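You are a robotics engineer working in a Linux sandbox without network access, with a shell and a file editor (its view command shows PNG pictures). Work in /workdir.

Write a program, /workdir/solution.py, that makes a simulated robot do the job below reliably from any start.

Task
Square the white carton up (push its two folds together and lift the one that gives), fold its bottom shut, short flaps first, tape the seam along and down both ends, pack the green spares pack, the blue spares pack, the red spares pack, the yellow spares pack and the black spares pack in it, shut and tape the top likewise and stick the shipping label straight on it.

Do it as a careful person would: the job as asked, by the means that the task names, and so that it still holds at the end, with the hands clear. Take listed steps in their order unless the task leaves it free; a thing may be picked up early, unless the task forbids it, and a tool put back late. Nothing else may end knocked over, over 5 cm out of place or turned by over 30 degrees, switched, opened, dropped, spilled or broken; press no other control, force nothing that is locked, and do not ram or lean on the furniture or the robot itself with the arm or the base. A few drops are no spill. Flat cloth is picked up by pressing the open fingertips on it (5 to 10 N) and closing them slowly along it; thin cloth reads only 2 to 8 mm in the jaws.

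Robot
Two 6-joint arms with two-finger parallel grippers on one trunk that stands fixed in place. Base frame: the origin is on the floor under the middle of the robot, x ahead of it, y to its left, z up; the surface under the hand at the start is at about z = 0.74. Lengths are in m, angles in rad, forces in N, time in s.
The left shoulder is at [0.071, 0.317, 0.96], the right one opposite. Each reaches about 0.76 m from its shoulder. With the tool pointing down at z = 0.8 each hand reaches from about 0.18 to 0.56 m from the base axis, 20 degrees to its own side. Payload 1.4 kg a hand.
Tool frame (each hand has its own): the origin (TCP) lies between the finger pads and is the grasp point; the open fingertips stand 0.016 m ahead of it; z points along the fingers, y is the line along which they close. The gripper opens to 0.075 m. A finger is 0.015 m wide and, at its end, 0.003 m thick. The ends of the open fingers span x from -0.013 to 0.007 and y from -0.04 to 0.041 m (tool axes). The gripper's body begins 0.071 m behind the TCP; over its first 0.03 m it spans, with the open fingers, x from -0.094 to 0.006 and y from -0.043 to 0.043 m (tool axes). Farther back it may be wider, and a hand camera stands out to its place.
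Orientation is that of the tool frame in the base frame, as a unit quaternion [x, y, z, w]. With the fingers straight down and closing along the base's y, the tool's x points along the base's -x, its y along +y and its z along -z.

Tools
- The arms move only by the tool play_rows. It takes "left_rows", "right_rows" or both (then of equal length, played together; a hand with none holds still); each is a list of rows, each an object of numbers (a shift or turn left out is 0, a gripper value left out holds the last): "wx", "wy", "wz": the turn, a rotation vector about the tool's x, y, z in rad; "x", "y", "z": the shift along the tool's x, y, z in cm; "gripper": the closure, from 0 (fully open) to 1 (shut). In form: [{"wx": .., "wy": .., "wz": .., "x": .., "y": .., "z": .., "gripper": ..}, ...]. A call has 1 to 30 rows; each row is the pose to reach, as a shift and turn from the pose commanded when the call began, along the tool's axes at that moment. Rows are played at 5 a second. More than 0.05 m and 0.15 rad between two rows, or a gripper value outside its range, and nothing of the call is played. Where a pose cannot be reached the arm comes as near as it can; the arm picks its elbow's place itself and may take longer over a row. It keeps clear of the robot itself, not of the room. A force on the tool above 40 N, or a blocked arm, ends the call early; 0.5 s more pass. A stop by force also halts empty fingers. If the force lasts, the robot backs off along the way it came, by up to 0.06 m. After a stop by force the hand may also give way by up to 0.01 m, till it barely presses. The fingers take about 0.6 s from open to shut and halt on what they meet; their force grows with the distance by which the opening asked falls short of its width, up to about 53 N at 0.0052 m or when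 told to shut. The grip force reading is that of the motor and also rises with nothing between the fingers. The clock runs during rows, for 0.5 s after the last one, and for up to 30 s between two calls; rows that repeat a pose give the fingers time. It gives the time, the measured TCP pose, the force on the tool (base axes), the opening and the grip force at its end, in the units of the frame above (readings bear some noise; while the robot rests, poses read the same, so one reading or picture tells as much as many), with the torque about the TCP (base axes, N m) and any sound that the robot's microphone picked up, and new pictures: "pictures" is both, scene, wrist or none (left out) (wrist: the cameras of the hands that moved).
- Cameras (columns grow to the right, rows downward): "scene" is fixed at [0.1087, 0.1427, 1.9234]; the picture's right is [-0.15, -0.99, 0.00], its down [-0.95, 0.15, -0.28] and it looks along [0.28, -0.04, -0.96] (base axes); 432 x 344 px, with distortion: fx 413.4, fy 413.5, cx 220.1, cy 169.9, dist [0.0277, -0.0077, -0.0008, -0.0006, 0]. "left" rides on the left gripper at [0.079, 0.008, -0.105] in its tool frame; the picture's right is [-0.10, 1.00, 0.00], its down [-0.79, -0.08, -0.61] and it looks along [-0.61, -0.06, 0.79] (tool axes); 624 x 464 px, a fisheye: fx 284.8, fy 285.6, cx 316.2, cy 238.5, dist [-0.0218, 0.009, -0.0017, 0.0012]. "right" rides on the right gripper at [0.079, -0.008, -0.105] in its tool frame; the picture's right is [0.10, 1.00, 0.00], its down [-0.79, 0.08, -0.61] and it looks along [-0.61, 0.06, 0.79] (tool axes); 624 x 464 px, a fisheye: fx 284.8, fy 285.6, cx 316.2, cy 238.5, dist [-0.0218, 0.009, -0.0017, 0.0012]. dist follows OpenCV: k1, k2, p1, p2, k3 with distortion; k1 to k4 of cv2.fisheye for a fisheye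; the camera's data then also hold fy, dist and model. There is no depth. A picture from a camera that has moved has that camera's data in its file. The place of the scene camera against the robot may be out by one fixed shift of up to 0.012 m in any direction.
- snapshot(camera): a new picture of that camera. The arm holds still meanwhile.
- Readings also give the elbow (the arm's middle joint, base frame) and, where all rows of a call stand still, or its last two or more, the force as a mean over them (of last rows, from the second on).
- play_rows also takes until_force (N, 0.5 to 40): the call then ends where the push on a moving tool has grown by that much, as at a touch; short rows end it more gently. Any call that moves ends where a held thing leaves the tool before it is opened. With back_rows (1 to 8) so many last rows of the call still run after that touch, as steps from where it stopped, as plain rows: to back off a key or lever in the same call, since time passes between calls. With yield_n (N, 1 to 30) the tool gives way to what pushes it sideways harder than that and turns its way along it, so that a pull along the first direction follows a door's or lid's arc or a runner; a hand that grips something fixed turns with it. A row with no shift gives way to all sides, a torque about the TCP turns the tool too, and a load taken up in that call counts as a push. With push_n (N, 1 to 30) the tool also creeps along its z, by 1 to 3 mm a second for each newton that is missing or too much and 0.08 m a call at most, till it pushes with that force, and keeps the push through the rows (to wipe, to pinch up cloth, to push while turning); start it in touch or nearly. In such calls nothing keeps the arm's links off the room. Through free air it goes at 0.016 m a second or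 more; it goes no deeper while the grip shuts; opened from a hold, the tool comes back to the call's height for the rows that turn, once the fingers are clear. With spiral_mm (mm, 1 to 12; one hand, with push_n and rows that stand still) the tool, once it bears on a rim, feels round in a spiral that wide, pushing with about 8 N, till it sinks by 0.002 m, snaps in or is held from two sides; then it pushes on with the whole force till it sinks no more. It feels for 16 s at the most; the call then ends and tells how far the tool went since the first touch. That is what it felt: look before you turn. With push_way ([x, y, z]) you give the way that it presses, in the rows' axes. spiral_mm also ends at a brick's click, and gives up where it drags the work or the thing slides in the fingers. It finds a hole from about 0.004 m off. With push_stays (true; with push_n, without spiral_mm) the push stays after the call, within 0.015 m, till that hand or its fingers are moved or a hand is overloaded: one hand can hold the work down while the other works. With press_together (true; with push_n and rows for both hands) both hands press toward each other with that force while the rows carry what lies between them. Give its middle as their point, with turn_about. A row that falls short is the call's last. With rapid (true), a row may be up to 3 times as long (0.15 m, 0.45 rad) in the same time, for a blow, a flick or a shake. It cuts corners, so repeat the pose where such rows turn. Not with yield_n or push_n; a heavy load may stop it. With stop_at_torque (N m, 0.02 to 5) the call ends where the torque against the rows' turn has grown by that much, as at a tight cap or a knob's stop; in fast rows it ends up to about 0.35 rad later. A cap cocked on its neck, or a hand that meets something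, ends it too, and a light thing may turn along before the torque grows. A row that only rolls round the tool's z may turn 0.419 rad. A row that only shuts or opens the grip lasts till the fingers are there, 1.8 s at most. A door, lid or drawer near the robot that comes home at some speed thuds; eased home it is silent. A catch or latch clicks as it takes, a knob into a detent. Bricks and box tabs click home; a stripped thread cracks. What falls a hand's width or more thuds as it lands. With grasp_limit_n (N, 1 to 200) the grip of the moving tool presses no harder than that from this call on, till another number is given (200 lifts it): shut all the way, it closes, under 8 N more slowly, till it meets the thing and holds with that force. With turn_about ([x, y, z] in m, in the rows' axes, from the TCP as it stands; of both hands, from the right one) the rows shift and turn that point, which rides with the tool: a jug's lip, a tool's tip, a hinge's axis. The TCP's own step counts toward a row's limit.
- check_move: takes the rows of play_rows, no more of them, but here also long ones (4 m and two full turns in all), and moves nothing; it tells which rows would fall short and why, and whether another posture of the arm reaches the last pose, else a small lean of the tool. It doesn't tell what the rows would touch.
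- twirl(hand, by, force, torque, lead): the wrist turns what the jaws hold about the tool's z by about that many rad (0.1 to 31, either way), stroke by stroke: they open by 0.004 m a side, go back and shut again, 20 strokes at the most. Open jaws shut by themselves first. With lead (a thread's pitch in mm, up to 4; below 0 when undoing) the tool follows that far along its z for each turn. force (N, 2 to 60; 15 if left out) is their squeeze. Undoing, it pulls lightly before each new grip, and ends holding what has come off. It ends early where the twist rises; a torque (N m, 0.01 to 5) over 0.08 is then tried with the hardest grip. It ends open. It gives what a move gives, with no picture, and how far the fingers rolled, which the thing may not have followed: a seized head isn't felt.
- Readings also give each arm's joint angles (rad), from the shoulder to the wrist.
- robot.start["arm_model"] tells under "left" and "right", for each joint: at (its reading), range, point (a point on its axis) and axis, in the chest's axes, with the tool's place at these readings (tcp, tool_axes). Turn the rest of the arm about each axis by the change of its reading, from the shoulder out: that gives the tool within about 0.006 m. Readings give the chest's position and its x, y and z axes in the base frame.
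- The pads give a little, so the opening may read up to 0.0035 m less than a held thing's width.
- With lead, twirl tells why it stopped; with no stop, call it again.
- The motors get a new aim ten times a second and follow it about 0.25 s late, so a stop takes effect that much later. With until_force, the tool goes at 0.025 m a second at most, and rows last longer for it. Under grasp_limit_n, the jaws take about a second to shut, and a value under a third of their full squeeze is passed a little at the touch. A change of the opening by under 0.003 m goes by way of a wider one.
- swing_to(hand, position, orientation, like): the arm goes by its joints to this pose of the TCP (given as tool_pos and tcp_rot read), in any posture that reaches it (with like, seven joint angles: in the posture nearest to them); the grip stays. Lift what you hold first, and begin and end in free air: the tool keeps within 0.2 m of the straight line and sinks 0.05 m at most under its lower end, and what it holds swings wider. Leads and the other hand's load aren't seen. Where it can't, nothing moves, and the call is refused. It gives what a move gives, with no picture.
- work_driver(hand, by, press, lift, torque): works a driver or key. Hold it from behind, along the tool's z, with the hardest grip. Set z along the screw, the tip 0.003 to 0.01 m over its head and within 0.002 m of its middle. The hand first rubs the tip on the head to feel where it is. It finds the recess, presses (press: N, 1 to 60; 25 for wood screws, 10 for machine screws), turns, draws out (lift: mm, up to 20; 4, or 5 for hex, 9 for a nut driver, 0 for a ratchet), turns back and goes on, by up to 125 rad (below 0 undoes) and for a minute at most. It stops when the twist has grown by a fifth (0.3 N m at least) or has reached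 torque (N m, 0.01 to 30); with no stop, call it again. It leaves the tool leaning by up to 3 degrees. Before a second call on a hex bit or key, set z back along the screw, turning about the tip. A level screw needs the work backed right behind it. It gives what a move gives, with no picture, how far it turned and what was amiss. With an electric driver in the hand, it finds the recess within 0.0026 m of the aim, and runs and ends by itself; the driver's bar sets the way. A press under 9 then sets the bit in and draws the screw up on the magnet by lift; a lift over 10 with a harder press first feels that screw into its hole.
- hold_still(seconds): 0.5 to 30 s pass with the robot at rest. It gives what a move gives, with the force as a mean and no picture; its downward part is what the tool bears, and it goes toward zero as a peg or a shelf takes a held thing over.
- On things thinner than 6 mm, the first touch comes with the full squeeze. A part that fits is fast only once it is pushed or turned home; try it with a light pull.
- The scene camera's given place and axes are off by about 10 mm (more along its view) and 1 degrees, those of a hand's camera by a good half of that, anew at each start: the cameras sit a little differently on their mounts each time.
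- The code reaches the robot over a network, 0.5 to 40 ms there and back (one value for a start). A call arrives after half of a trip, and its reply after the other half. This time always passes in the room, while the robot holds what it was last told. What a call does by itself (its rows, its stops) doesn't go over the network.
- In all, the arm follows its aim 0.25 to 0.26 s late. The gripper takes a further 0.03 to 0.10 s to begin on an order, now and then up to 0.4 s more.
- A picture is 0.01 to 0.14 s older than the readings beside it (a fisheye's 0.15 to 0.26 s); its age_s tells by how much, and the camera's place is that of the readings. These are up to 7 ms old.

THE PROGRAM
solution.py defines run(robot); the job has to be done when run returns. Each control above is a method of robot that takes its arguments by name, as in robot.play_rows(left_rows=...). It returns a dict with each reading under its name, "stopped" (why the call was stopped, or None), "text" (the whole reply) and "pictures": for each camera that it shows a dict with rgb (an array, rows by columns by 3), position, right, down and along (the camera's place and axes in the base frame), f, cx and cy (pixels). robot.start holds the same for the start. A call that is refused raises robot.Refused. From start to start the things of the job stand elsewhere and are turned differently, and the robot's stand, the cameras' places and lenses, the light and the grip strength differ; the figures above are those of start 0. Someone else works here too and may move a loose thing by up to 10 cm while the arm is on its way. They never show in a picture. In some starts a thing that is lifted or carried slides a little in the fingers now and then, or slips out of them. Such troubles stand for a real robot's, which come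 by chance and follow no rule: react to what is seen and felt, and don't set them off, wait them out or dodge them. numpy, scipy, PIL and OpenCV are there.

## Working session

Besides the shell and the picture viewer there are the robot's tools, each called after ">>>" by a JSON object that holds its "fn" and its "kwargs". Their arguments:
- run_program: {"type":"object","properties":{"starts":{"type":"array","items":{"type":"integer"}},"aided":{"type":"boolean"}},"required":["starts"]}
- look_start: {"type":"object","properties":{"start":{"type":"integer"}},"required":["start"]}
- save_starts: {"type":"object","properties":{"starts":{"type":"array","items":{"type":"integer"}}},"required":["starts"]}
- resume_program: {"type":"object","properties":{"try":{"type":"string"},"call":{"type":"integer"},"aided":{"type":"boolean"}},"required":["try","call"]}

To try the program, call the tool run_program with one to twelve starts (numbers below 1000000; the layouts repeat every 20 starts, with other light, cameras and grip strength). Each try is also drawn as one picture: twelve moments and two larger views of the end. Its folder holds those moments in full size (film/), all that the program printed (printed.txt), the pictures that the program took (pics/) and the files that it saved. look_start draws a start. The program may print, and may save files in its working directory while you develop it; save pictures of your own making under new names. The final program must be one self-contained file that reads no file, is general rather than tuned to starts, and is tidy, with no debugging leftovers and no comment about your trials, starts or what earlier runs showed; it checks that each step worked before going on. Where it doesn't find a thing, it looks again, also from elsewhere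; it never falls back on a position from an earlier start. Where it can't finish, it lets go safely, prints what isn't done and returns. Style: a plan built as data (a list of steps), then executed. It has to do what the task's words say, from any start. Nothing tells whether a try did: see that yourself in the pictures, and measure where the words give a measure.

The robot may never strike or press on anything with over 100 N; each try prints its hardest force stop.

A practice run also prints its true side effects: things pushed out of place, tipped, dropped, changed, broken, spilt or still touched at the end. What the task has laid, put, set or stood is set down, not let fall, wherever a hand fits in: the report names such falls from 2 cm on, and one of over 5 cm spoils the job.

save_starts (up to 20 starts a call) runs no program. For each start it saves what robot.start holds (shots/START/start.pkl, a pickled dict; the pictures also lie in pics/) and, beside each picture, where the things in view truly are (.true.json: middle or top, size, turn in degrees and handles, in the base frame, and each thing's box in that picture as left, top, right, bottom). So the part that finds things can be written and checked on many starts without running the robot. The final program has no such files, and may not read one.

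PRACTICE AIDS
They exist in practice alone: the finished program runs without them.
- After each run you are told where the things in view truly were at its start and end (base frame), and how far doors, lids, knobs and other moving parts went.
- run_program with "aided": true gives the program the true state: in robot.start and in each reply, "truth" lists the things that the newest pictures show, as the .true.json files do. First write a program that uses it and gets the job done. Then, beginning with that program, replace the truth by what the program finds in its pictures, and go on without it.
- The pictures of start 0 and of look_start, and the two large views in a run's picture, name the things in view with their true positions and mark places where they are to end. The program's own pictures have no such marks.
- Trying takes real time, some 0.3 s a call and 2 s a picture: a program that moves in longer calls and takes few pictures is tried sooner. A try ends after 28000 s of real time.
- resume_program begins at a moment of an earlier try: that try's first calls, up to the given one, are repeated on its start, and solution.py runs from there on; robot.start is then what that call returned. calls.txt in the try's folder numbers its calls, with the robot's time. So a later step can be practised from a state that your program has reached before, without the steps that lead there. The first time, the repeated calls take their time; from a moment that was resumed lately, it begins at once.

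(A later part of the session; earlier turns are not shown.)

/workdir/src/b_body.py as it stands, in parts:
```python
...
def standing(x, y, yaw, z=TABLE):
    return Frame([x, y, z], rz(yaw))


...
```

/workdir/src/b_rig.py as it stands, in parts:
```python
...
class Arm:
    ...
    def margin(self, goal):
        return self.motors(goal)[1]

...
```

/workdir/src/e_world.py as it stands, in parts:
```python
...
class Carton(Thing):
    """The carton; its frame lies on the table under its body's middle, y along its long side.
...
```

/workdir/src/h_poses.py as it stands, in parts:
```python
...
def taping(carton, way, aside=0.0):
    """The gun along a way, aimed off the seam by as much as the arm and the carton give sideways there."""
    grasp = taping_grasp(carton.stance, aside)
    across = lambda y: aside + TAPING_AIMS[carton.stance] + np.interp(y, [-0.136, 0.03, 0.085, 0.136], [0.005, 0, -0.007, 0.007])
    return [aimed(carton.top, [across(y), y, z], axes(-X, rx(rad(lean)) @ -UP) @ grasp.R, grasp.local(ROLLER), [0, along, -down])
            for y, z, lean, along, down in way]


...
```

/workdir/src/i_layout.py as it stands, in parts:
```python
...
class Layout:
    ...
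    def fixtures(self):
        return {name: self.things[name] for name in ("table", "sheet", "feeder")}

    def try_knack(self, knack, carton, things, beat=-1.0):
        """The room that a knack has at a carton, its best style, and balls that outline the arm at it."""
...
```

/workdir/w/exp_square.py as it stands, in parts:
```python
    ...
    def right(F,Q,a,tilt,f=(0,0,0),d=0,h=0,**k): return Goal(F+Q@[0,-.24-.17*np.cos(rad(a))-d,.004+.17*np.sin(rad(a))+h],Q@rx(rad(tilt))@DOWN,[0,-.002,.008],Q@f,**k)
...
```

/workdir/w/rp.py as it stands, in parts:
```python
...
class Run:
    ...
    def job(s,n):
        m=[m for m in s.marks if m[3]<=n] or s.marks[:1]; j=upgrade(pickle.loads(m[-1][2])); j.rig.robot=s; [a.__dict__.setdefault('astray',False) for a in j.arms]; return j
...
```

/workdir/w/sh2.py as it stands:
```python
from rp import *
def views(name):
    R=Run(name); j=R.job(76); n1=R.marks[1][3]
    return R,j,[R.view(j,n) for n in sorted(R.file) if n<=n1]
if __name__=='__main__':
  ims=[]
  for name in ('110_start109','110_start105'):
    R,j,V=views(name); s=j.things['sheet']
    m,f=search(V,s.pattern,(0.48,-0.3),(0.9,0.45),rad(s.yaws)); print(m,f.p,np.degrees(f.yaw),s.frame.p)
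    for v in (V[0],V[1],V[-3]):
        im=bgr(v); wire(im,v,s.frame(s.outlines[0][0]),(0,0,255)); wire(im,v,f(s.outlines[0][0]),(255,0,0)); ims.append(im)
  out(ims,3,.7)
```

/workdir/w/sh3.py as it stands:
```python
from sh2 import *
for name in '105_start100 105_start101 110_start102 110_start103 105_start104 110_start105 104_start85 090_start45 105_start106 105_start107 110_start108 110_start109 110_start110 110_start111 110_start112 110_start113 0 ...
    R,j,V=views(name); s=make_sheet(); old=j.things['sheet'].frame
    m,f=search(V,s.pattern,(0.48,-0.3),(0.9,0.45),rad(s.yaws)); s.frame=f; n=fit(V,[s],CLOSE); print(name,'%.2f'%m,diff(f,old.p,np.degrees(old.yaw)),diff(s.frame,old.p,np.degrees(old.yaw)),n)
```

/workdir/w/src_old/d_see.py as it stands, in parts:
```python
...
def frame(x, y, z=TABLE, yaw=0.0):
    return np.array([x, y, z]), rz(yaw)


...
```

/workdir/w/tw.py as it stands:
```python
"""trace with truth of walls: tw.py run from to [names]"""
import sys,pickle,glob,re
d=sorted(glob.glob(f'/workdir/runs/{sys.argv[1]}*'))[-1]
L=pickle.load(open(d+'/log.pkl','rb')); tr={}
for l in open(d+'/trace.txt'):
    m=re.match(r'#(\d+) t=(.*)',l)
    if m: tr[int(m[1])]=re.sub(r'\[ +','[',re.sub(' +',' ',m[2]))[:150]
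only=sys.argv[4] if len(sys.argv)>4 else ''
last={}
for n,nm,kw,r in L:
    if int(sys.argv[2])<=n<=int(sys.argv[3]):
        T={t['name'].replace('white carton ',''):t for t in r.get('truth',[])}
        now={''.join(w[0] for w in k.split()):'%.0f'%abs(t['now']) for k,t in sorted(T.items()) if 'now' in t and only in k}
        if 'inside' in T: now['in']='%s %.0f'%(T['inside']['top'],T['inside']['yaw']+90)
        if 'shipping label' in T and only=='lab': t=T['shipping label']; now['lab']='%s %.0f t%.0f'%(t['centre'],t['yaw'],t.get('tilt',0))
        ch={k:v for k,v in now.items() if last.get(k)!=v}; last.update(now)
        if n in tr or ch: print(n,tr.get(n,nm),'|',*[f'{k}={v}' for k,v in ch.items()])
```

```bash
cd /workdir/w; cat pics2.py; grep -n "roller\|taped" ../runs/110_start103/trace.txt | head; python pics2.py 110_start103 235 241 264 265 s0.8
```

```text
import sys,glob,cv2,numpy as np,os
d=sorted(glob.glob(f'/workdir/runs/{sys.argv[1]}*'))[-1]
sn=[int(l.split()[0]) for l in open(d+'/calls.txt') if 'snapshot' in l]; fs=sorted(glob.glob(d+'/pics/*.png'),key=lambda f:int(os.path.basename(f).split('_')[0]))[-len(sn):]; F=dict(zip(sn,fs))
sc=float(([a[1:] for a in sys.argv[2:] if a[0]=='s'] or [.66])[0])
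ims=[cv2.resize(cv2.imread(F[int(a)]),None,fx=sc,fy=sc,interpolation=cv2.INTER_AREA) for a in sys.argv[2:] if a[0]!='s']; c=min(len(ims),int(2/sc))
while len(ims)%c: ims.append(ims[0]*0)
cv2.imwrite('a.png',np.vstack([np.hstack(ims[i:i+c]) for i in range(0,len(ims),c)]))
250:   roller 0.0
254:   roller 0.0
```

View /workdir/w/a.png

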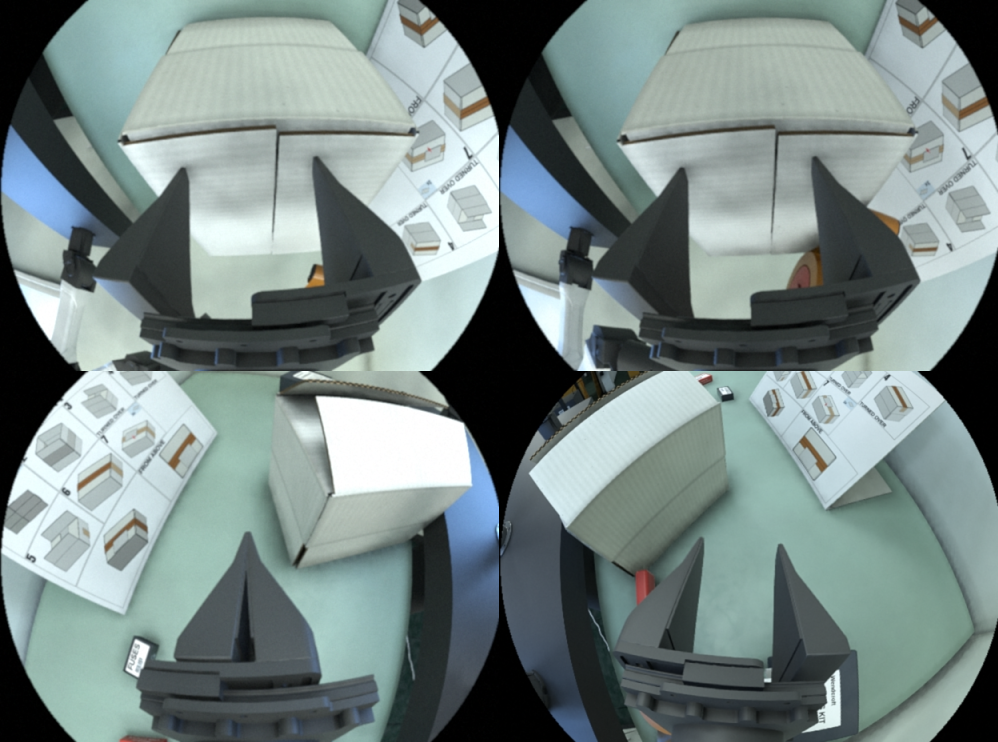

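```bash
cd /workdir/w; for d in ../runs/105_* ../runs/110_*; do echo $(basename $d) $(grep -h "roller\|taped" $d/trace.txt | sed 's/.*roller/r/; s/.*taped/T/' | tr -d ' ' | tr '\n' ' '); done; sed -i 's/090_start45 //; s/092_start54 //' sh3.py; python sh3.py | tail -13; python tw.py 110_start112 439 585 zzz | cut -c1-150
```

```text
105_start100 r-2.3 r1.4 T0.99 r-7.0 r3.4 T1.00
105_start101 r-10.0 r1.0 T1.00 r-9.8 r2.5 T1.00
105_start102
105_start103 r-1.0 r3.6 T1.00 r-1.9 r0.5 T0.94
105_start104 r1.0 r1.0 T1.00 r-6.8 r5.6 T1.00
105_start105 r2.3 r0.6 T1.00 r0.0 r0.5 T1.00
105_start106 r2.0 r2.8 T1.00 r-7.1 r1.5 T1.00
105_start107 r1.4 r1.0 T1.00 r-6.9 r5.4 T1.00
105_start88 r2.9 r0.0 T0.78 T:294Le[00-2]F[00-1]w0.0m0.30Re[100]F[-230]w46.7m0.24 T0.83 T0.89 r-4.8 r3.5 T1.00
105_start95 r-8.3 r5.3 T0.00 T:294Le[-2-11]F[-4-20]w0.0m0.27Re[-111]F[2-21]w0.0m0.08 T0.00 T0.00 T:294Le[1-24]F[-2-21]w68.3m0.29Re[10-2]F[100]w67.6m0.07 T0.00 T0.00 T:294Le[-103]F[201]w68.3m0.31Re[000]F[-22-2]w67.6m0.12 T0.00 T0.00 T:294Le[000]F[01-2]w60.2m0.30Re[010]F[-12-2]w59.5m0.12 T0.00 T0.00 T:294Le[-3-23]F[-1-10]w60.2m0.28Re[11-1]F[-13-1]w59.5m0.08 T0.00
110_start102 r-0.9 r2.3 T0.94
110_start103 r0.0 r0.0
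110_start105 r5.9 r-0.3 T1.00 r-7.5 r4.9 T1.00
110_start108 r1.8 r1.9 T1.00 r-4.8 r4.3 T1.00
110_start109
110_start110 r-9.5 r3.8 T1.00 r-11.5 r6.3 T1.00
110_start111 r0.3 r-0.8 T1.00 r-11.4 r5.1 T1.00
110_start112 r1.4 r2.4 T1.00 T0.00 T:301Le[0-12]F[-3-21]w60.0m0.34Re[412]F[-130]w60.2m0.36 T0.00 r-7.6 r8.1 T0.28 T:301Le[000]F[-4-21]w0.0m0.34Re[2-1-4]F[-111]w46.7m0.36 T0.33 T0.28 T:301Le[-1-20]F[-2-21]w0.0m0.34Re[111]F[-120]w46.7m0.36 T0.33 T0.33 T:301Le[010]F[-201]w59.7m0.34Re[4-10]F[-120]w59.7m0.35 T0.33 T0.28 T:301Le[-1-12]F[-3-10]w59.7m0.34Re[11-1]F[031]w59.7m0.35 T0.33 T0.33 T:301Le[0-23]F[-2-11]w59.7m0.34Re[11-4]F[030]w59.7m0.36 T0.33
110_start113 r0.0 r0.5 T1.00 r-9.8 r6.4 T1.00
110_start95 r-7.3 r5.1 T1.00 r8.3 r5.4 T0.00 T:301Le[-1-10]F[-3-11]w0.0m0.31Re[00-3]F[-201]w46.8m0.13 T1.00
105_start106 0.96 (+2 +2 +0.1) (+0 +0 +0.0) [1227.]
105_start107 0.95 (+2 +1 +0.2) (+0 -0 +0.0) [1184.]
110_start108 0.95 (+2 +3 -0.1) (+0 +0 -0.0) [1165.]
110_start109 0.93 (-6 -56 +0.7) (-10 -57 +0.0) [922.]
110_start110 0.93 (+1 +3 -0.3) (-0 -0 +0.0) [1064.]
110_start111 0.95 (+2 -2 +1.2) (-0 +0 +0.0) [1281.]
110_start112 0.90 (+2 +2 -1.0) (+0 -0 -0.0) [1080.]
110_start113 0.90 (+3 +5 -1.2) (+0 +0 -0.0) [1063.]
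110_start95 0.95 (+4 +2 -1.0) (-0 -0 +0.0) [1007.]
102_start96 0.93 (+1 +1 +0.0) (-0 +0 -0.0) [1108.]
104_start97 0.95 (+3 +1 -0.6) (-0 -0 +0.0) [1099.]
104_start98 0.95 (+2 +2 -0.3) (+0 +0 -0.0) [1110.]
102_start99 0.96 (+2 +0 +0.0) (+0 -0 +0.0) [1185.]
441 853 fold_short_flaps:203 L e[-3 0 -3] F[5 0 0] w0.0 m0.80 R e[0 0 -1] F[-3 1 0] w0.0 m0.23  |
445 859 fold_short_flaps:205 L e[6 -8 7] F[-1 -3 7] w0.0 m0.78 R e[1 3 0] F[0 2 4] w0.0 m0.73  |
447 874 fold_short_flaps:209 L e[1 0 -1] F[3 -3 0] w0.0 m0.91 R e[1 0 0] F[1 0 -2] w0.0 m0.48  |
449 881 locate:124 L e[-3 0 0] F[0 0 2] w0.0 m0.32 R e[-2 1 1] F[1 1 2] w0.0 m0.52  |
453 884 fold_long_flap:222 R e[0 5 1] F[-4 0 -1] w25.0 m0.12 L e[-1 -2 4] F[-4 -1 1] w52.5 m0.32  |
457 889 fold_long_flap:224 R e[-2 0 -2] F[-3 0 4] w25.0 m0.10  |
458 890 fold_long_flap:227 L e[-3 -1 -2] F[6 0 -2] w52.5 m0.10  |
459 892 fold_long_flap:228 L e[1 -1 -1] F[4 0 0] w2.7 m0.10  |
460 894 fold_long_flap:232 L e[-3 0 0] F[-2 3 4] w2.5 m0.24  |
461 895 fold_long_flap:235 R e[2 -1 -3] F[1 -1 -1] w25.0 m0.10  |
462 898 fold_long_flap:236 R e[2 0 2] F[0 0 -2] w0.0 m0.38 L e[-2 0 -1] F[0 1 6] w2.5 m0.27  |
463 899 fold_long_flap:241 R e[1 -1 0] F[0 0 2] w0.0 m0.38 L e[-3 0 -1] F[-2 4 5] w2.5 m0.04  |
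464 900 fold_long_flap:242 R e[-4 -3 -4] F[-2 -2 12] w0.0 m0.37  |
465 902 fold_long_flap:243 L e[-2 0 -3] F[2 -1 -5] w12.0 m0.07  |
466 903 fold_long_flap:244 L e[-1 0 -2] F[2 -1 -3] w11.8 m0.05  |
467 904 fold_long_flap:245 R e[-5 0 -4] F[-4 -3 23] w0.0 m0.37  |
468 907 fold_long_flap:226 L e[-1 0 0] F[3 0 -2] w52.2 m-0.01  |
469 908 fold_long_flap:227 L e[1 0 2] F[-2 0 1] w52.2 m0.06  |
470 910 fold_long_flap:228 L e[-1 0 3] F[-5 1 4] w3.0 m0.06  |
471 912 fold_long_flap:232 L e[-1 2 11] F[-4 2 11] w3.5 m0.12  | in=[0.469, -0.093, 0.748] -5
472 913 fold_long_flap:238 R e[4 -2 -2] F[0 0 -2] w0.0 m0.37  | in=[0.465, -0.093, 0.748] -5
473 914 fold_long_flap:241 R e[-2 -1 -2] F[4 -1 0] w0.0 m0.35 L e[3 0 2] F[1 1 6] w2.7 m0.07  | in=[0.466, -0.092, 0.748] -3
474 916 fold_long_flap:242 R e[-6 -2 -3] F[-2 -1 11] w0.0 m0.35  | in=[0.465, -0.092, 0.748] -3
475 917 fold_long_flap:243 L e[1 0 -3] F[6 0 -5] w11.0 m0.08  |
476 918 fold_long_flap:244 L e[1 1 -3] F[1 -1 -2] w10.7 m0.05  | in=[0.465, -0.091, 0.748] -3
477 919 fold_long_flap:245 R e[-8 -1 -4] F[-4 -4 25] w0.0 m0.35  |
478 927 hold_seam:254 L e[0 0 0] F[2 -2 0] w75.0 m0.55  |
479 929 hold_seam:255 L e[-5 1 -3] F[-2 3 17] w75.0 m0.42  |
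480 930 hold_seam:256 L e[-8 3 -9] F[0 2 27] w75.0 m0.42 R e[2 -6 -3] F[0 1 -3] w0.0 m0.35  |
481 932 tape_seam:320 R e[1 0 -1] F[2 -1 0] w0.0 m0.51  |
484 935 let_go:126 L e[2 -4 8] F[-5 4 11] w75.0 m0.43  |
485 937 let_go:127 L e[1 -4 2] F[-1 0 -2] w75.0 m0.40  |
487 943 rest:36 L e[-1 0 -1] F[2 -1 1] w75.0 m0.25 R e[1 -1 0] F[-1 0 -3] w0.0 m0.11  |
489 949 locate:124 L e[0 -1 -1] F[1 2 -1] w75.0 m0.34 R e[0 1 0] F[-2 2 1] w0.0 m0.49  |
493 952 locate:124 L e[0 -1 -1] F[1 1 0] w75.0 m0.33 R e[0 0 0] F[1 1 -2] w0.0 m0.49  |
497 956 clamp:109 L e[2 1 2] F[-4 0 2] w60.0 m0.27 R e[0 1 -1] F[-2 2 1] w60.2 m0.76  |
501 959 clamp:111 L e[0 -3 2] F[-3 10 2] w60.0 m0.18 R e[0 2 -1] F[2 -9 -2] w60.2 m0.65  |
502 960 slide:162 L e[0 -7 8] F[4 16 -3] w60.0 m0.08 R e[5 3 2] F[-2 -13 2] w60.2 m0.75  |
503 962 unclamp:116 L e[-2 -2 1] F[4 -1 -2] w60.0 m0.16 R e[1 3 4] F[-3 2 2] w60.2 m0.80  |
504 964 locate:124 L e[0 -2 -1] F[0 0 -2] w60.0 m0.28 R e[1 2 1] F[1 -2 0] w60.2 m0.48  |
508 966 locate:124 L e[-1 0 1] F[3 1 -2] w60.0 m0.30 R e[2 1 3] F[3 -2 0] w60.2 m0.50  |
512 968 is_taped:301 L e[0 -1 2] F[-3 -2 1] w60.0 m0.34 R e[4 1 2] F[-1 3 0] w60.2 m0.36  |
517 978 hold_seam:254 L e[1 0 2] F[-3 2 0] w75.0 m0.51  |
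518 980 hold_seam:255 L e[-1 0 -2] F[2 -1 18] w74.5 m0.37  |
519 981 hold_seam:256 L e[-5 1 -8] F[0 2 26] w74.5 m0.37 R e[2 0 0] F[0 1 -2] w60.2 m0.36  |
520 982 tape_seam:320 R e[-2 0 1] F[1 -2 0] w60.2 m0.50  |
524 990 take:68 R e[2 0 0] F[-4 0 0] w47.3 m0.28  |
527 993 take:70 R e[-2 -1 0] F[0 0 1] w47.3 m0.29  |
528 994 take:72 R e[-1 -1 0] F[1 -1 5] w22.0 m0.29  |
529 995 take:75 R e[1 -2 -1] F[-1 -1 -6] w21.7 m0.29  |
530 1001 tape_seam:328 R e[-2 1 3] F[1 0 -1] w22.0 m0.47  |
533 1005 tape_seam:330 R e[-2 1 -1] F[0 0 0] w21.7 m0.32  |
534 1007 roll:281 R e[0 2 -2] F[-2 -8 -3] w22.0 m0.28 L e[-4 -2 -6] F[2 3 28] w74.5 m0.37 rip  |
536 1016 roll:281 R e[7 -2 7] F[1 -1 5] w21.7 m0.45 L e[-5 0 -7] F[1 1 27] w74.5 m0.37 rip, rip  |
539 1020 tape_seam:337 L e[-1 1 -1] F[4 -2 1] w75.0 m0.69  |
540 1024 stand_by:275 L e[-1 0 0] F[3 0 2] w0.0 m0.50  |
542 1033 tape_seam:339 R e[10 10 3] F[-2 -6 5] w21.7 m0.38  |
543 1036 tape_seam:340 L e[-3 0 -3] F[-1 1 1] w0.0 m0.51  |
544 1038 tape_seam:341 L e[-4 3 -3] F[-2 1 24] w0.0 m0.59  |
546 1047 roll:281 R e[0 5 2] F[-5 -9 -2] w22.0 m0.10 L e[-3 4 -3] F[0 0 20] w0.0 m0.59 rip  |
547 1048 tape_seam:343 L e[0 0 -1] F[2 -1 -1] w0.0 m0.51  |
548 1053 stand_by:275 L e[0 -1 3] F[4 2 1] w0.0 m0.50  |
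549 1056 tape_seam:345 R e[4 4 7] F[-4 -8 -3] w22.0 m0.37 snap  |
551 1064 put:91 R e[-7 2 3] F[0 -1 -3] w21.7 m0.29  |
552 1066 put:93 R e[-3 0 0] F[-2 1 4] w21.7 m0.29  |
553 1067 put:96 R e[0 0 -3] F[1 0 1] w46.7 m0.29  |
554 1068 put:97 R e[3 -1 -2] F[1 -1 -2] w46.7 m0.29  |
556 1075 locate:124 L e[-2 -1 -1] F[-1 1 2] w0.0 m0.30 R e[-2 2 -1] F[0 0 -1] w46.7 m0.48  |
560 1077 is_taped:301 L e[0 0 0] F[-4 -2 1] w0.0 m0.34 R e[2 -1 -4] F[-1 1 1] w46.7 m0.36  |
565 1084 rest:36 L e[0 -1 -1] F[1 0 2] w0.0 m0.25 R e[-1 2 0] F[0 0 -2] w46.7 m0.11  |
567 1090 locate:124 L e[-3 -2 -2] F[-2 -1 1] w0.0 m0.29 R e[-1 2 -2] F[0 0 1] w46.7 m0.51  |
571 1092 locate:124 L e[0 -1 0] F[-3 -1 3] w0.0 m0.29 R e[0 -1 -1] F[-1 0 -1] w46.7 m0.49  |
575 1094 is_taped:301 L e[-1 -2 0] F[-2 -2 1] w0.0 m0.34 R e[1 1 1] F[-1 2 0] w46.7 m0.36  |
580 1103 hold_seam:254 L e[-1 0 -1] F[6 -4 1] w74.7 m0.51  |
581 1106 hold_seam:255 L e[-7 8 -3] F[-4 2 21] w74.5 m0.37  |
582 1107 hold_seam:256 L e[-9 10 -10] F[-3 2 27] w74.2 m0.37 R e[1 -1 0] F[0 0 -1] w46.7 m0.36  |
583 1108 tape_seam:320 R e[-2 -2 1] F[1 -2 -2] w46.7 m0.50  |
```

```bash
cd /workdir/w; python pics2.py 110_start112 558 559 562 563 s0.9; cat > gr.py <<'E'
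from rp import *
R=Run('110_start112'); j=R.job(480)
W=TAPE_START + TAPE_UP + TAPE_DOWN + TAPE_CUT
print(j.layout.stations['top'].frame.p,np.degrees(j.layout.stations['top'].frame.yaw))
for x,y,yaw in ((.47,-.1,0),(.47,-.1,-2),(.472,-.1,-3),(.465,-.091,-3),(.47,-.1,4),(.47,-.08,4),(.45,-.1,0),(.49,-.1,0),(.47,-.12,0)):
    c=Carton(standing(x,y,rad(yaw)),'upright'); print(x,y,yaw,[round(j.right.margin(g),2) for g in taping(c,W)][10:])
E
python gr.py | sed 's/np.float64//g'; grep "misfit" ../runs/110_start112/trace.txt | awk '/#(439|452|483|492|496|507|523|559|570|585) /' | awk '!s[$4]++' | cut -c1-120
```

```text
[ 0.47 -0.1   0.74] 0.0
0.47 -0.1 0 [(0.43), (0.3), (0.25), (0.14), (0.22), (0.3), (0.3), (0.3), (0.48), (0.46)]
0.47 -0.1 -2 [(0.43), (0.21), (0.16), (0.05), (0.13), (0.21), (0.21), (0.21), (0.45), (0.41)]
0.472 -0.1 -3 [(0.43), (0.16), (0.11), (-0.01), (0.08), (0.16), (0.16), (0.16), (0.44), (0.37)]
0.465 -0.091 -3 [(0.42), (0.12), (0.06), (-0.05), (0.04), (0.12), (0.12), (0.12), (0.42), (0.33)]
0.47 -0.1 4 [(0.45), (0.46), (0.43), (0.32), (0.4), (0.47), (0.47), (0.47), (0.53), (0.51)]
0.47 -0.08 4 [(0.48), (0.32), (0.27), (0.16), (0.24), (0.32), (0.32), (0.32), (0.51), (0.49)]
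0.45 -0.1 0 [(0.36), (0.38), (0.32), (0.22), (0.3), (0.37), (0.38), (0.37), (0.45), (0.42)]
0.49 -0.1 0 [(0.51), (0.22), (0.17), (0.06), (0.14), (0.22), (0.22), (0.21), (0.51), (0.41)]
0.47 -0.12 0 [(0.41), (0.43), (0.4), (0.3), (0.37), (0.45), (0.45), (0.45), (0.5), (0.47)]
   fit [158.] 2   #439 misfit 0.000 upright 90 [ 0.462 -0.1  ] -3.6
   fit [141.] 2   #452 misfit 0.000 upright 90 [ 0.464 -0.098] -2.5
   fit [61.] 1   #483 misfit 0.000 upright 90 [ 0.466 -0.092] -3.0
   fit [164.] 2   #492 misfit 0.000 upright 90 [ 0.466 -0.094] -3.1
   fit [162.] 2   #496 misfit 0.000 upright 90 [ 0.463 -0.095] -4.0
   fit [159.] 2   #507 misfit 0.000 upright 90 [ 0.467 -0.1  ] -4.0
   fit [165.] 2   #559 misfit 0.000 upright 90 [ 0.466 -0.102] -4.0
   fit [156.] 2   #570 misfit 0.000 upright 90 [ 0.468 -0.101] -3.8
   fit [72.] 1   #585 misfit 0.000 upright 90 [ 0.465 -0.099] -4.2
```

View /workdir/w/a.png

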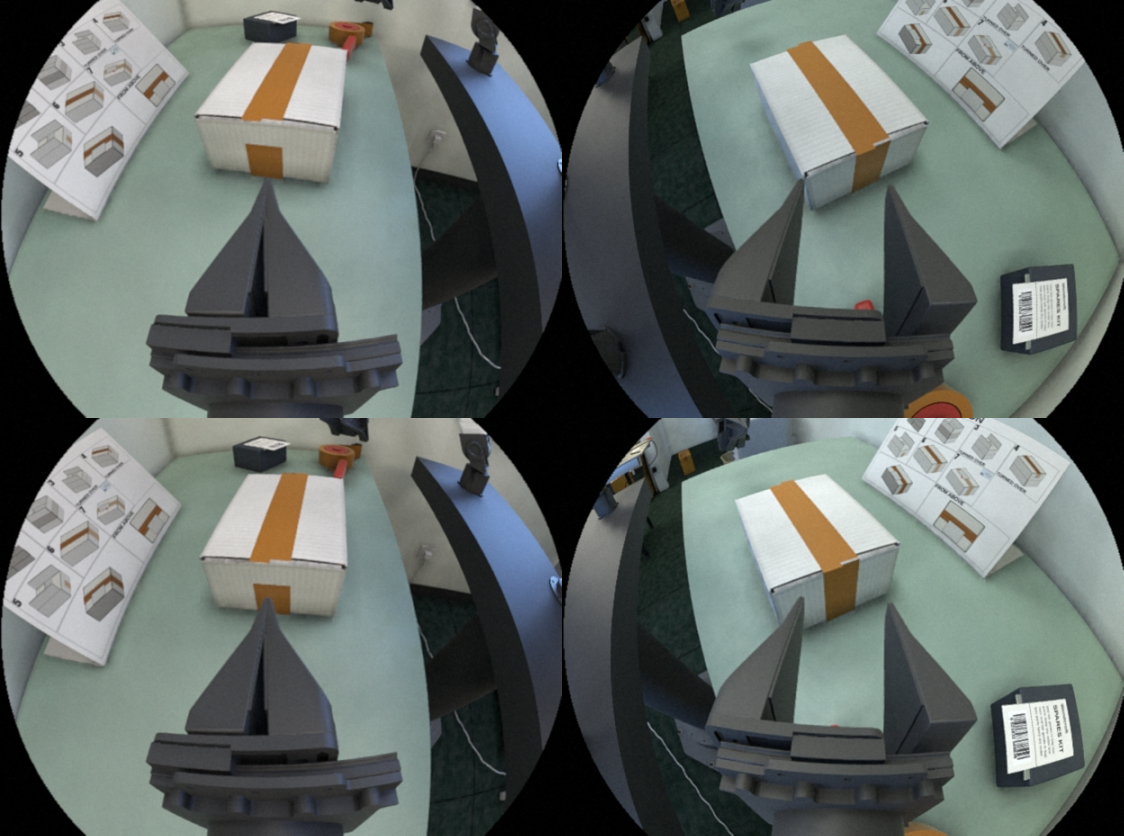

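```bash
cd /workdir/w; cat > gr.py <<'E'
from rp import *
R=Run('110_start112'); j=R.job(160)
for st in ('top','bottom'):
  stance,kn,_=STATIONS[st]; print([k.hand[0]+':'+k.what[:14] for k in kn])
  for x,y,yaw in product((.45,.47),(-.08,-.1,-.12) if st=='top' else (-.06,-.08,-.1),(-3,0,2,4,7)):
    c=Carton(standing(x,y,rad(yaw)),stance); print(x,y,yaw,[round(1000*j.layout.try_knack(k,c,j.layout.fixtures())[0]) for k in kn])
E
python gr.py; for d in ../runs/105_* ../runs/110_*; do echo $(basename $d) $(grep -h "^== \(6\|8\|17\|19\) " -B400 $d/trace.txt | awk '/misfit/{m=$(NF-2) $(NF-1) $NF} /^== (6|17) /{printf "%s ",m}') $(grep -h -A1 "tape_seam:3[12][0-9] R.* w0.0" $d/trace.txt | awk '/misfit/{printf "| %s ",$(NF-2) $(NF-1) $NF}') $(grep -h "roll:.*w0.0" $d/trace.txt | cut -d' ' -f4-11 | cut -c1-40); done
```

```text
['r:run the tape g', 'l:pinch the near', 'l:pinch the far ', 'l:hold the seam', 'r:crease the fla', 'r:hold the short', 'l:fold a short f', 'r:fold a short f', 'l:hold the carto', 'l:clamp the cart', 'r:clamp the cart', 'l:lift the carto', 'r:lift the carto']
0.45 -0.08 -3 [-44, -6, -4, 25, 25, 3, 25, 25, 9, 11, 25, 25, 25]
0.45 -0.08 0 [-23, -1, -15, 25, 25, 14, 25, 25, 17, 1, 25, 25, 25]
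0.45 -0.08 2 [-9, -1, -22, 25, 25, 22, 25, 20, 17, -6, 25, 25, 25]
0.45 -0.08 4 [5, 3, -28, 25, 25, 25, 25, 11, 19, -13, 25, 25, 25]
0.45 -0.08 7 [25, 11, -39, 25, 25, 25, 25, -4, 19, -24, 25, 25, 25]
0.45 -0.1 -3 [-18, 0, -4, 25, 25, 12, 25, 25, 6, 4, 25, 25, 25]
0.45 -0.1 0 [3, 0, -14, 25, 25, 23, 25, 15, 8, -6, 25, 25, 25]
0.45 -0.1 2 [16, 5, -20, 25, 25, 25, 25, 5, 10, -13, 25, 25, 25]
0.45 -0.1 4 [25, 10, -27, 25, 25, 25, 25, -4, 12, -20, 25, 25, 25]
0.45 -0.1 7 [25, 15, -37, 25, 25, 25, 25, -18, 15, -31, 25, 25, 25]
0.45 -0.12 -3 [7, -1, -2, 25, 25, 21, 25, 14, -2, -2, 25, 25, 25]
0.45 -0.12 0 [25, 6, -12, 25, 25, 25, 25, 0, 1, -12, 25, 25, 25]
0.45 -0.12 2 [25, 11, -18, 25, 25, 25, 25, -10, 3, -19, 25, 25, 25]
0.45 -0.12 4 [25, 17, -24, 25, 25, 25, 25, -19, 4, -26, 25, 25, 25]
0.45 -0.12 7 [25, 13, -34, 25, 25, 25, 25, -33, 9, -37, 25, 25, 25]
0.47 -0.08 -3 [-57, 0, 6, 25, 25, 6, 25, 25, 15, 14, 25, 25, 25]
0.47 -0.08 0 [-35, 0, -4, 25, 25, 17, 25, 25, 15, 4, 25, 25, 25]
0.47 -0.08 2 [-21, -2, -11, 25, 25, 24, 25, 22, 17, -3, 25, 25, 25]
0.47 -0.08 4 [-6, 2, -17, 25, 25, 25, 25, 13, 19, -10, 25, 25, 25]
0.47 -0.08 7 [15, 10, -27, 25, 25, 25, 25, -1, 15, -20, 25, 25, 25]
0.47 -0.1 -3 [-31, 3, 7, 25, 25, 14, 25, 25, 15, 7, 25, 25, 25]
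0.47 -0.1 0 [-10, -1, -3, 25, 25, 25, 25, 18, 15, -2, 25, 25, 25]
0.47 -0.1 2 [5, 3, -9, 25, 25, 25, 25, 8, 17, -9, 25, 25, 25]
0.47 -0.1 4 [19, 9, -16, 25, 25, 25, 25, -1, 18, -16, 25, 25, 25]
0.47 -0.1 7 [25, 17, -25, 25, 25, 25, 25, -15, 15, -27, 25, 25, 25]
0.47 -0.12 -3 [-6, 4, 8, 25, 25, 23, 25, 18, 4, 1, 25, 25, 25]
0.47 -0.12 0 [15, 4, -1, 25, 25, 25, 25, 4, 7, -9, 25, 25, 25]
0.47 -0.12 2 [25, 10, -8, 25, 25, 25, 25, -6, 7, -15, 25, 25, 25]
0.47 -0.12 4 [25, 15, -15, 25, 25, 25, 25, -15, 6, -22, 25, 25, 25]
0.47 -0.12 7 [25, 24, -24, 25, 25, 25, 25, -29, 10, -33, 25, 25, 25]
['r:run the tape g', 'l:pinch the near', 'l:pinch the far ', 'l:hold the seam', 'r:crease the fla', 'r:hold the short', 'l:fold a short f', 'r:fold a short f', 'l:hold the carto', 'l:clamp the cart', 'r:clamp the cart', 'l:lift the carto', 'r:lift the carto']
0.45 -0.06 -3 [-47, -75, 24, 25, 25, -6, 25, 25, 18, 25, 25, 25, 25]
0.45 -0.06 0 [-27, 2, 22, 25, 25, 5, 25, 25, 22, 25, 25, 25, 25]
0.45 -0.06 2 [-14, 9, 15, 25, 25, 13, 25, 25, 17, 21, 25, 25, 25]
0.45 -0.06 4 [-1, 13, 10, 25, 25, 20, 25, 25, 19, 14, 25, 25, 25]
0.45 -0.06 7 [19, 6, 0, 25, 25, 25, 25, 11, 17, 3, 25, 25, 25]
0.45 -0.08 -3 [-22, 1, 24, 25, 25, 3, 25, 25, 18, 25, 25, 25, 25]
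0.45 -0.08 0 [-2, 12, 13, 25, 25, 14, 25, 25, 16, 25, 25, 25, 25]
0.45 -0.08 2 [11, 19, 9, 25, 25, 22, 25, 20, 17, 20, 25, 25, 25]
0.45 -0.08 4 [24, 14, 2, 25, 25, 25, 25, 11, 16, 13, 25, 25, 25]
0.45 -0.08 7 [25, 11, -8, 25, 25, 25, 25, -4, 14, 2, 25, 25, 25]
0.45 -0.1 -3 [3, 11, 15, 25, 25, 12, 25, 25, 11, 25, 25, 25, 25]
0.45 -0.1 0 [22, 22, 7, 25, 25, 23, 25, 15, 13, 25, 25, 25, 25]
0.45 -0.1 2 [25, 20, 1, 25, 25, 25, 25, 5, 14, 20, 25, 25, 25]
0.45 -0.1 4 [25, 16, -6, 25, 25, 25, 25, -4, 14, 13, 25, 25, 25]
0.45 -0.1 7 [25, 19, -15, 25, 25, 21, 25, -18, 12, 2, 25, 25, 25]
0.47 -0.06 -3 [-61, -87, 24, 25, 25, -3, 25, 25, 19, 25, 25, 25, 25]
0.47 -0.06 0 [-40, 1, 24, 25, 25, 8, 25, 25, 16, 25, 25, 25, 25]
0.47 -0.06 2 [-26, 8, 17, 25, 25, 16, 25, 25, 16, 25, 25, 25, 25]
0.47 -0.06 4 [-12, 15, 12, 25, 25, 23, 25, 25, 23, 24, 25, 25, 25]
0.47 -0.06 7 [8, 14, 2, 25, 25, 19, 25, 12, 15, 14, 25, 25, 25]
0.47 -0.08 -3 [-35, 0, 24, 25, 25, 6, 25, 25, 15, 25, 25, 25, 25]
0.47 -0.08 0 [-15, 11, 15, 25, 25, 17, 25, 25, 21, 25, 25, 25, 25]
0.47 -0.08 2 [-1, 18, 11, 25, 25, 24, 25, 22, 17, 25, 25, 25, 25]
0.47 -0.08 4 [13, 22, 4, 25, 25, 25, 25, 13, 15, 24, 25, 25, 25]
0.47 -0.08 7 [25, 15, -6, 25, 25, 15, 25, -1, 14, 12, 25, 25, 25]
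0.47 -0.1 -3 [-10, 9, 17, 14, 25, 14, 25, 25, 15, 25, 25, 25, 25]
0.47 -0.1 0 [10, 20, 10, 22, 25, 25, 25, 18, 14, 25, 25, 25, 25]
0.47 -0.1 2 [23, 25, 3, 25, 25, 25, 25, 8, 16, 25, 25, 25, 25]
0.47 -0.1 4 [25, 24, -3, 25, 25, 22, 25, -1, 15, 23, 25, 25, 25]
0.47 -0.1 7 [25, 17, -13, 25, 25, 10, 25, -15, 9, 12, 25, 25, 25]
105_start100 0.467-0.056]0.3 0.485-0.096]-2.7 | -0.08]0.7 | -0.09]-3.6 R e[-1 2 1] F[-3 -7 R e[-1 -1 3] F[-5 -8 -2]
105_start101 0.488-0.078]13.3 0.468-0.099]-2.6 | 0.469-0.071]-0.5 | 0.473-0.091]-2.6 R e[-4 -1 4] F[-4 -9 -3] R e[-4 2 1] F[-3 -6
105_start102
105_start103 0.498-0.033]24.7 0.472-0.095]-0.4 | 0.476-0.038]6.1 | 0.479-0.092]-1.7 R e[-2 -2 2] F[-4 -8 -3] R e[-2 1 3] F[-3 -7
105_start104 0.481-0.096]15.4 0.465-0.099]-2.2 | 0.452-0.094]-3.0 | 0.468-0.091]-3.0 R e[-2 0 3] F[-3 -8 R e[-3 3 3] F[-3 -9
105_start105 0.507-0.027]29.0 0.487-0.097]-2.2 | 0.472-0.039]7.5 | 0.492-0.089]-1.4 R e[-3 1 0] F[-2 -8 R e[-2 0 5] F[-4 -8
105_start106 0.5-0.076]20.8 0.483-0.095]-4.7 | 0.473-0.078]-0.0 | 0.491-0.092]-3.7 R e[-2 -2 2] F[-2 -8 -2] R e[-3 0 3] F[-4 -9
105_start107 0.448-0.076]-3.4 0.469-0.099]-1.8 | 0.451-0.094]-2.3 | 0.469-0.094]-2.4 R e[-2 1 4] F[-3 -8 R e[-2 2 2] F[-4 -8
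105_start88 0.499-0.077]20.2 0.466-0.099]0.5 | 0.471-0.093]0.9 | 0.468-0.094]-1.3 R e[-1 3 0] F[-3 -7 R e[-3 -1 4] F[-3 -8 -2]
105_start95 0.474-0.036]19.8 | 0.462-0.043]3.0 R e[-1 1 5] F[-3 -8
110_start102 0.499-0.034]24.0 | 0.482-0.031]5.0 R e[-4 -4 2] F[-3 -9 -4]
110_start103 0.498-0.032]24.1 | 0.472-0.031]6.6 R e[-3 -6 2] F[ 0
110_start105 0.502-0.031]27.9 0.486-0.098]-2.3 | 0.473-0.048]8.4 | 0.49-0.094]-3.5 R e[-3 0 0] F[-3 -7 R e[-2 1 2] F[-4 -9
110_start108 0.498-0.075]18.2 0.488-0.095]-0.0 | 0.477-0.077]3.3 | 0.493-0.091]-0.8 R e[-3 -3 1] F[-2 -8 -3] R e[-2 -3 4] F[-4 -8 -3]
110_start109
110_start110 0.495-0.034]22.6 0.459-0.096]-2.6 | 0.473-0.038]8.1 | 0.465-0.087]-3.5 R e[-2 -2 2] F[-3 -8 -4] R e[-2 -1 3] F[ 0
110_start111 0.5-0.074]18.8 0.461-0.097]-3.6 | 0.469-0.082]2.7 | 0.464-0.089]-2.1 R e[-2 1 1] F[-3 -7 R e[-1 -1 1] F[-4 -9 -2]
110_start112 0.446-0.072]-3.7 -0.1]-3.6 | 0.452-0.091]-3.8 | 0.466-0.092]-3.0 R e[-3 -1 2] F[-1 -2 -4] R e[0 5 2] F[-5 -9 -2] w22.0
110_start113 0.475-0.061]17.5 0.446-0.099]-2.0 | 0.454-0.061]1.9 | 0.452-0.093]-2.4 R e[-3 -2 1] F[-2 -8 -2] R e[-1 1 4] F[-4 -8
110_start95 0.473-0.032]19.9 0.464-0.099]0.1 | 0.459-0.044]4.3 | 0.47-0.103]-0.8 R e[-2 1 2] F[-1 -4 R e[0 2 4] F[-4 -7 -2] w21.8
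```

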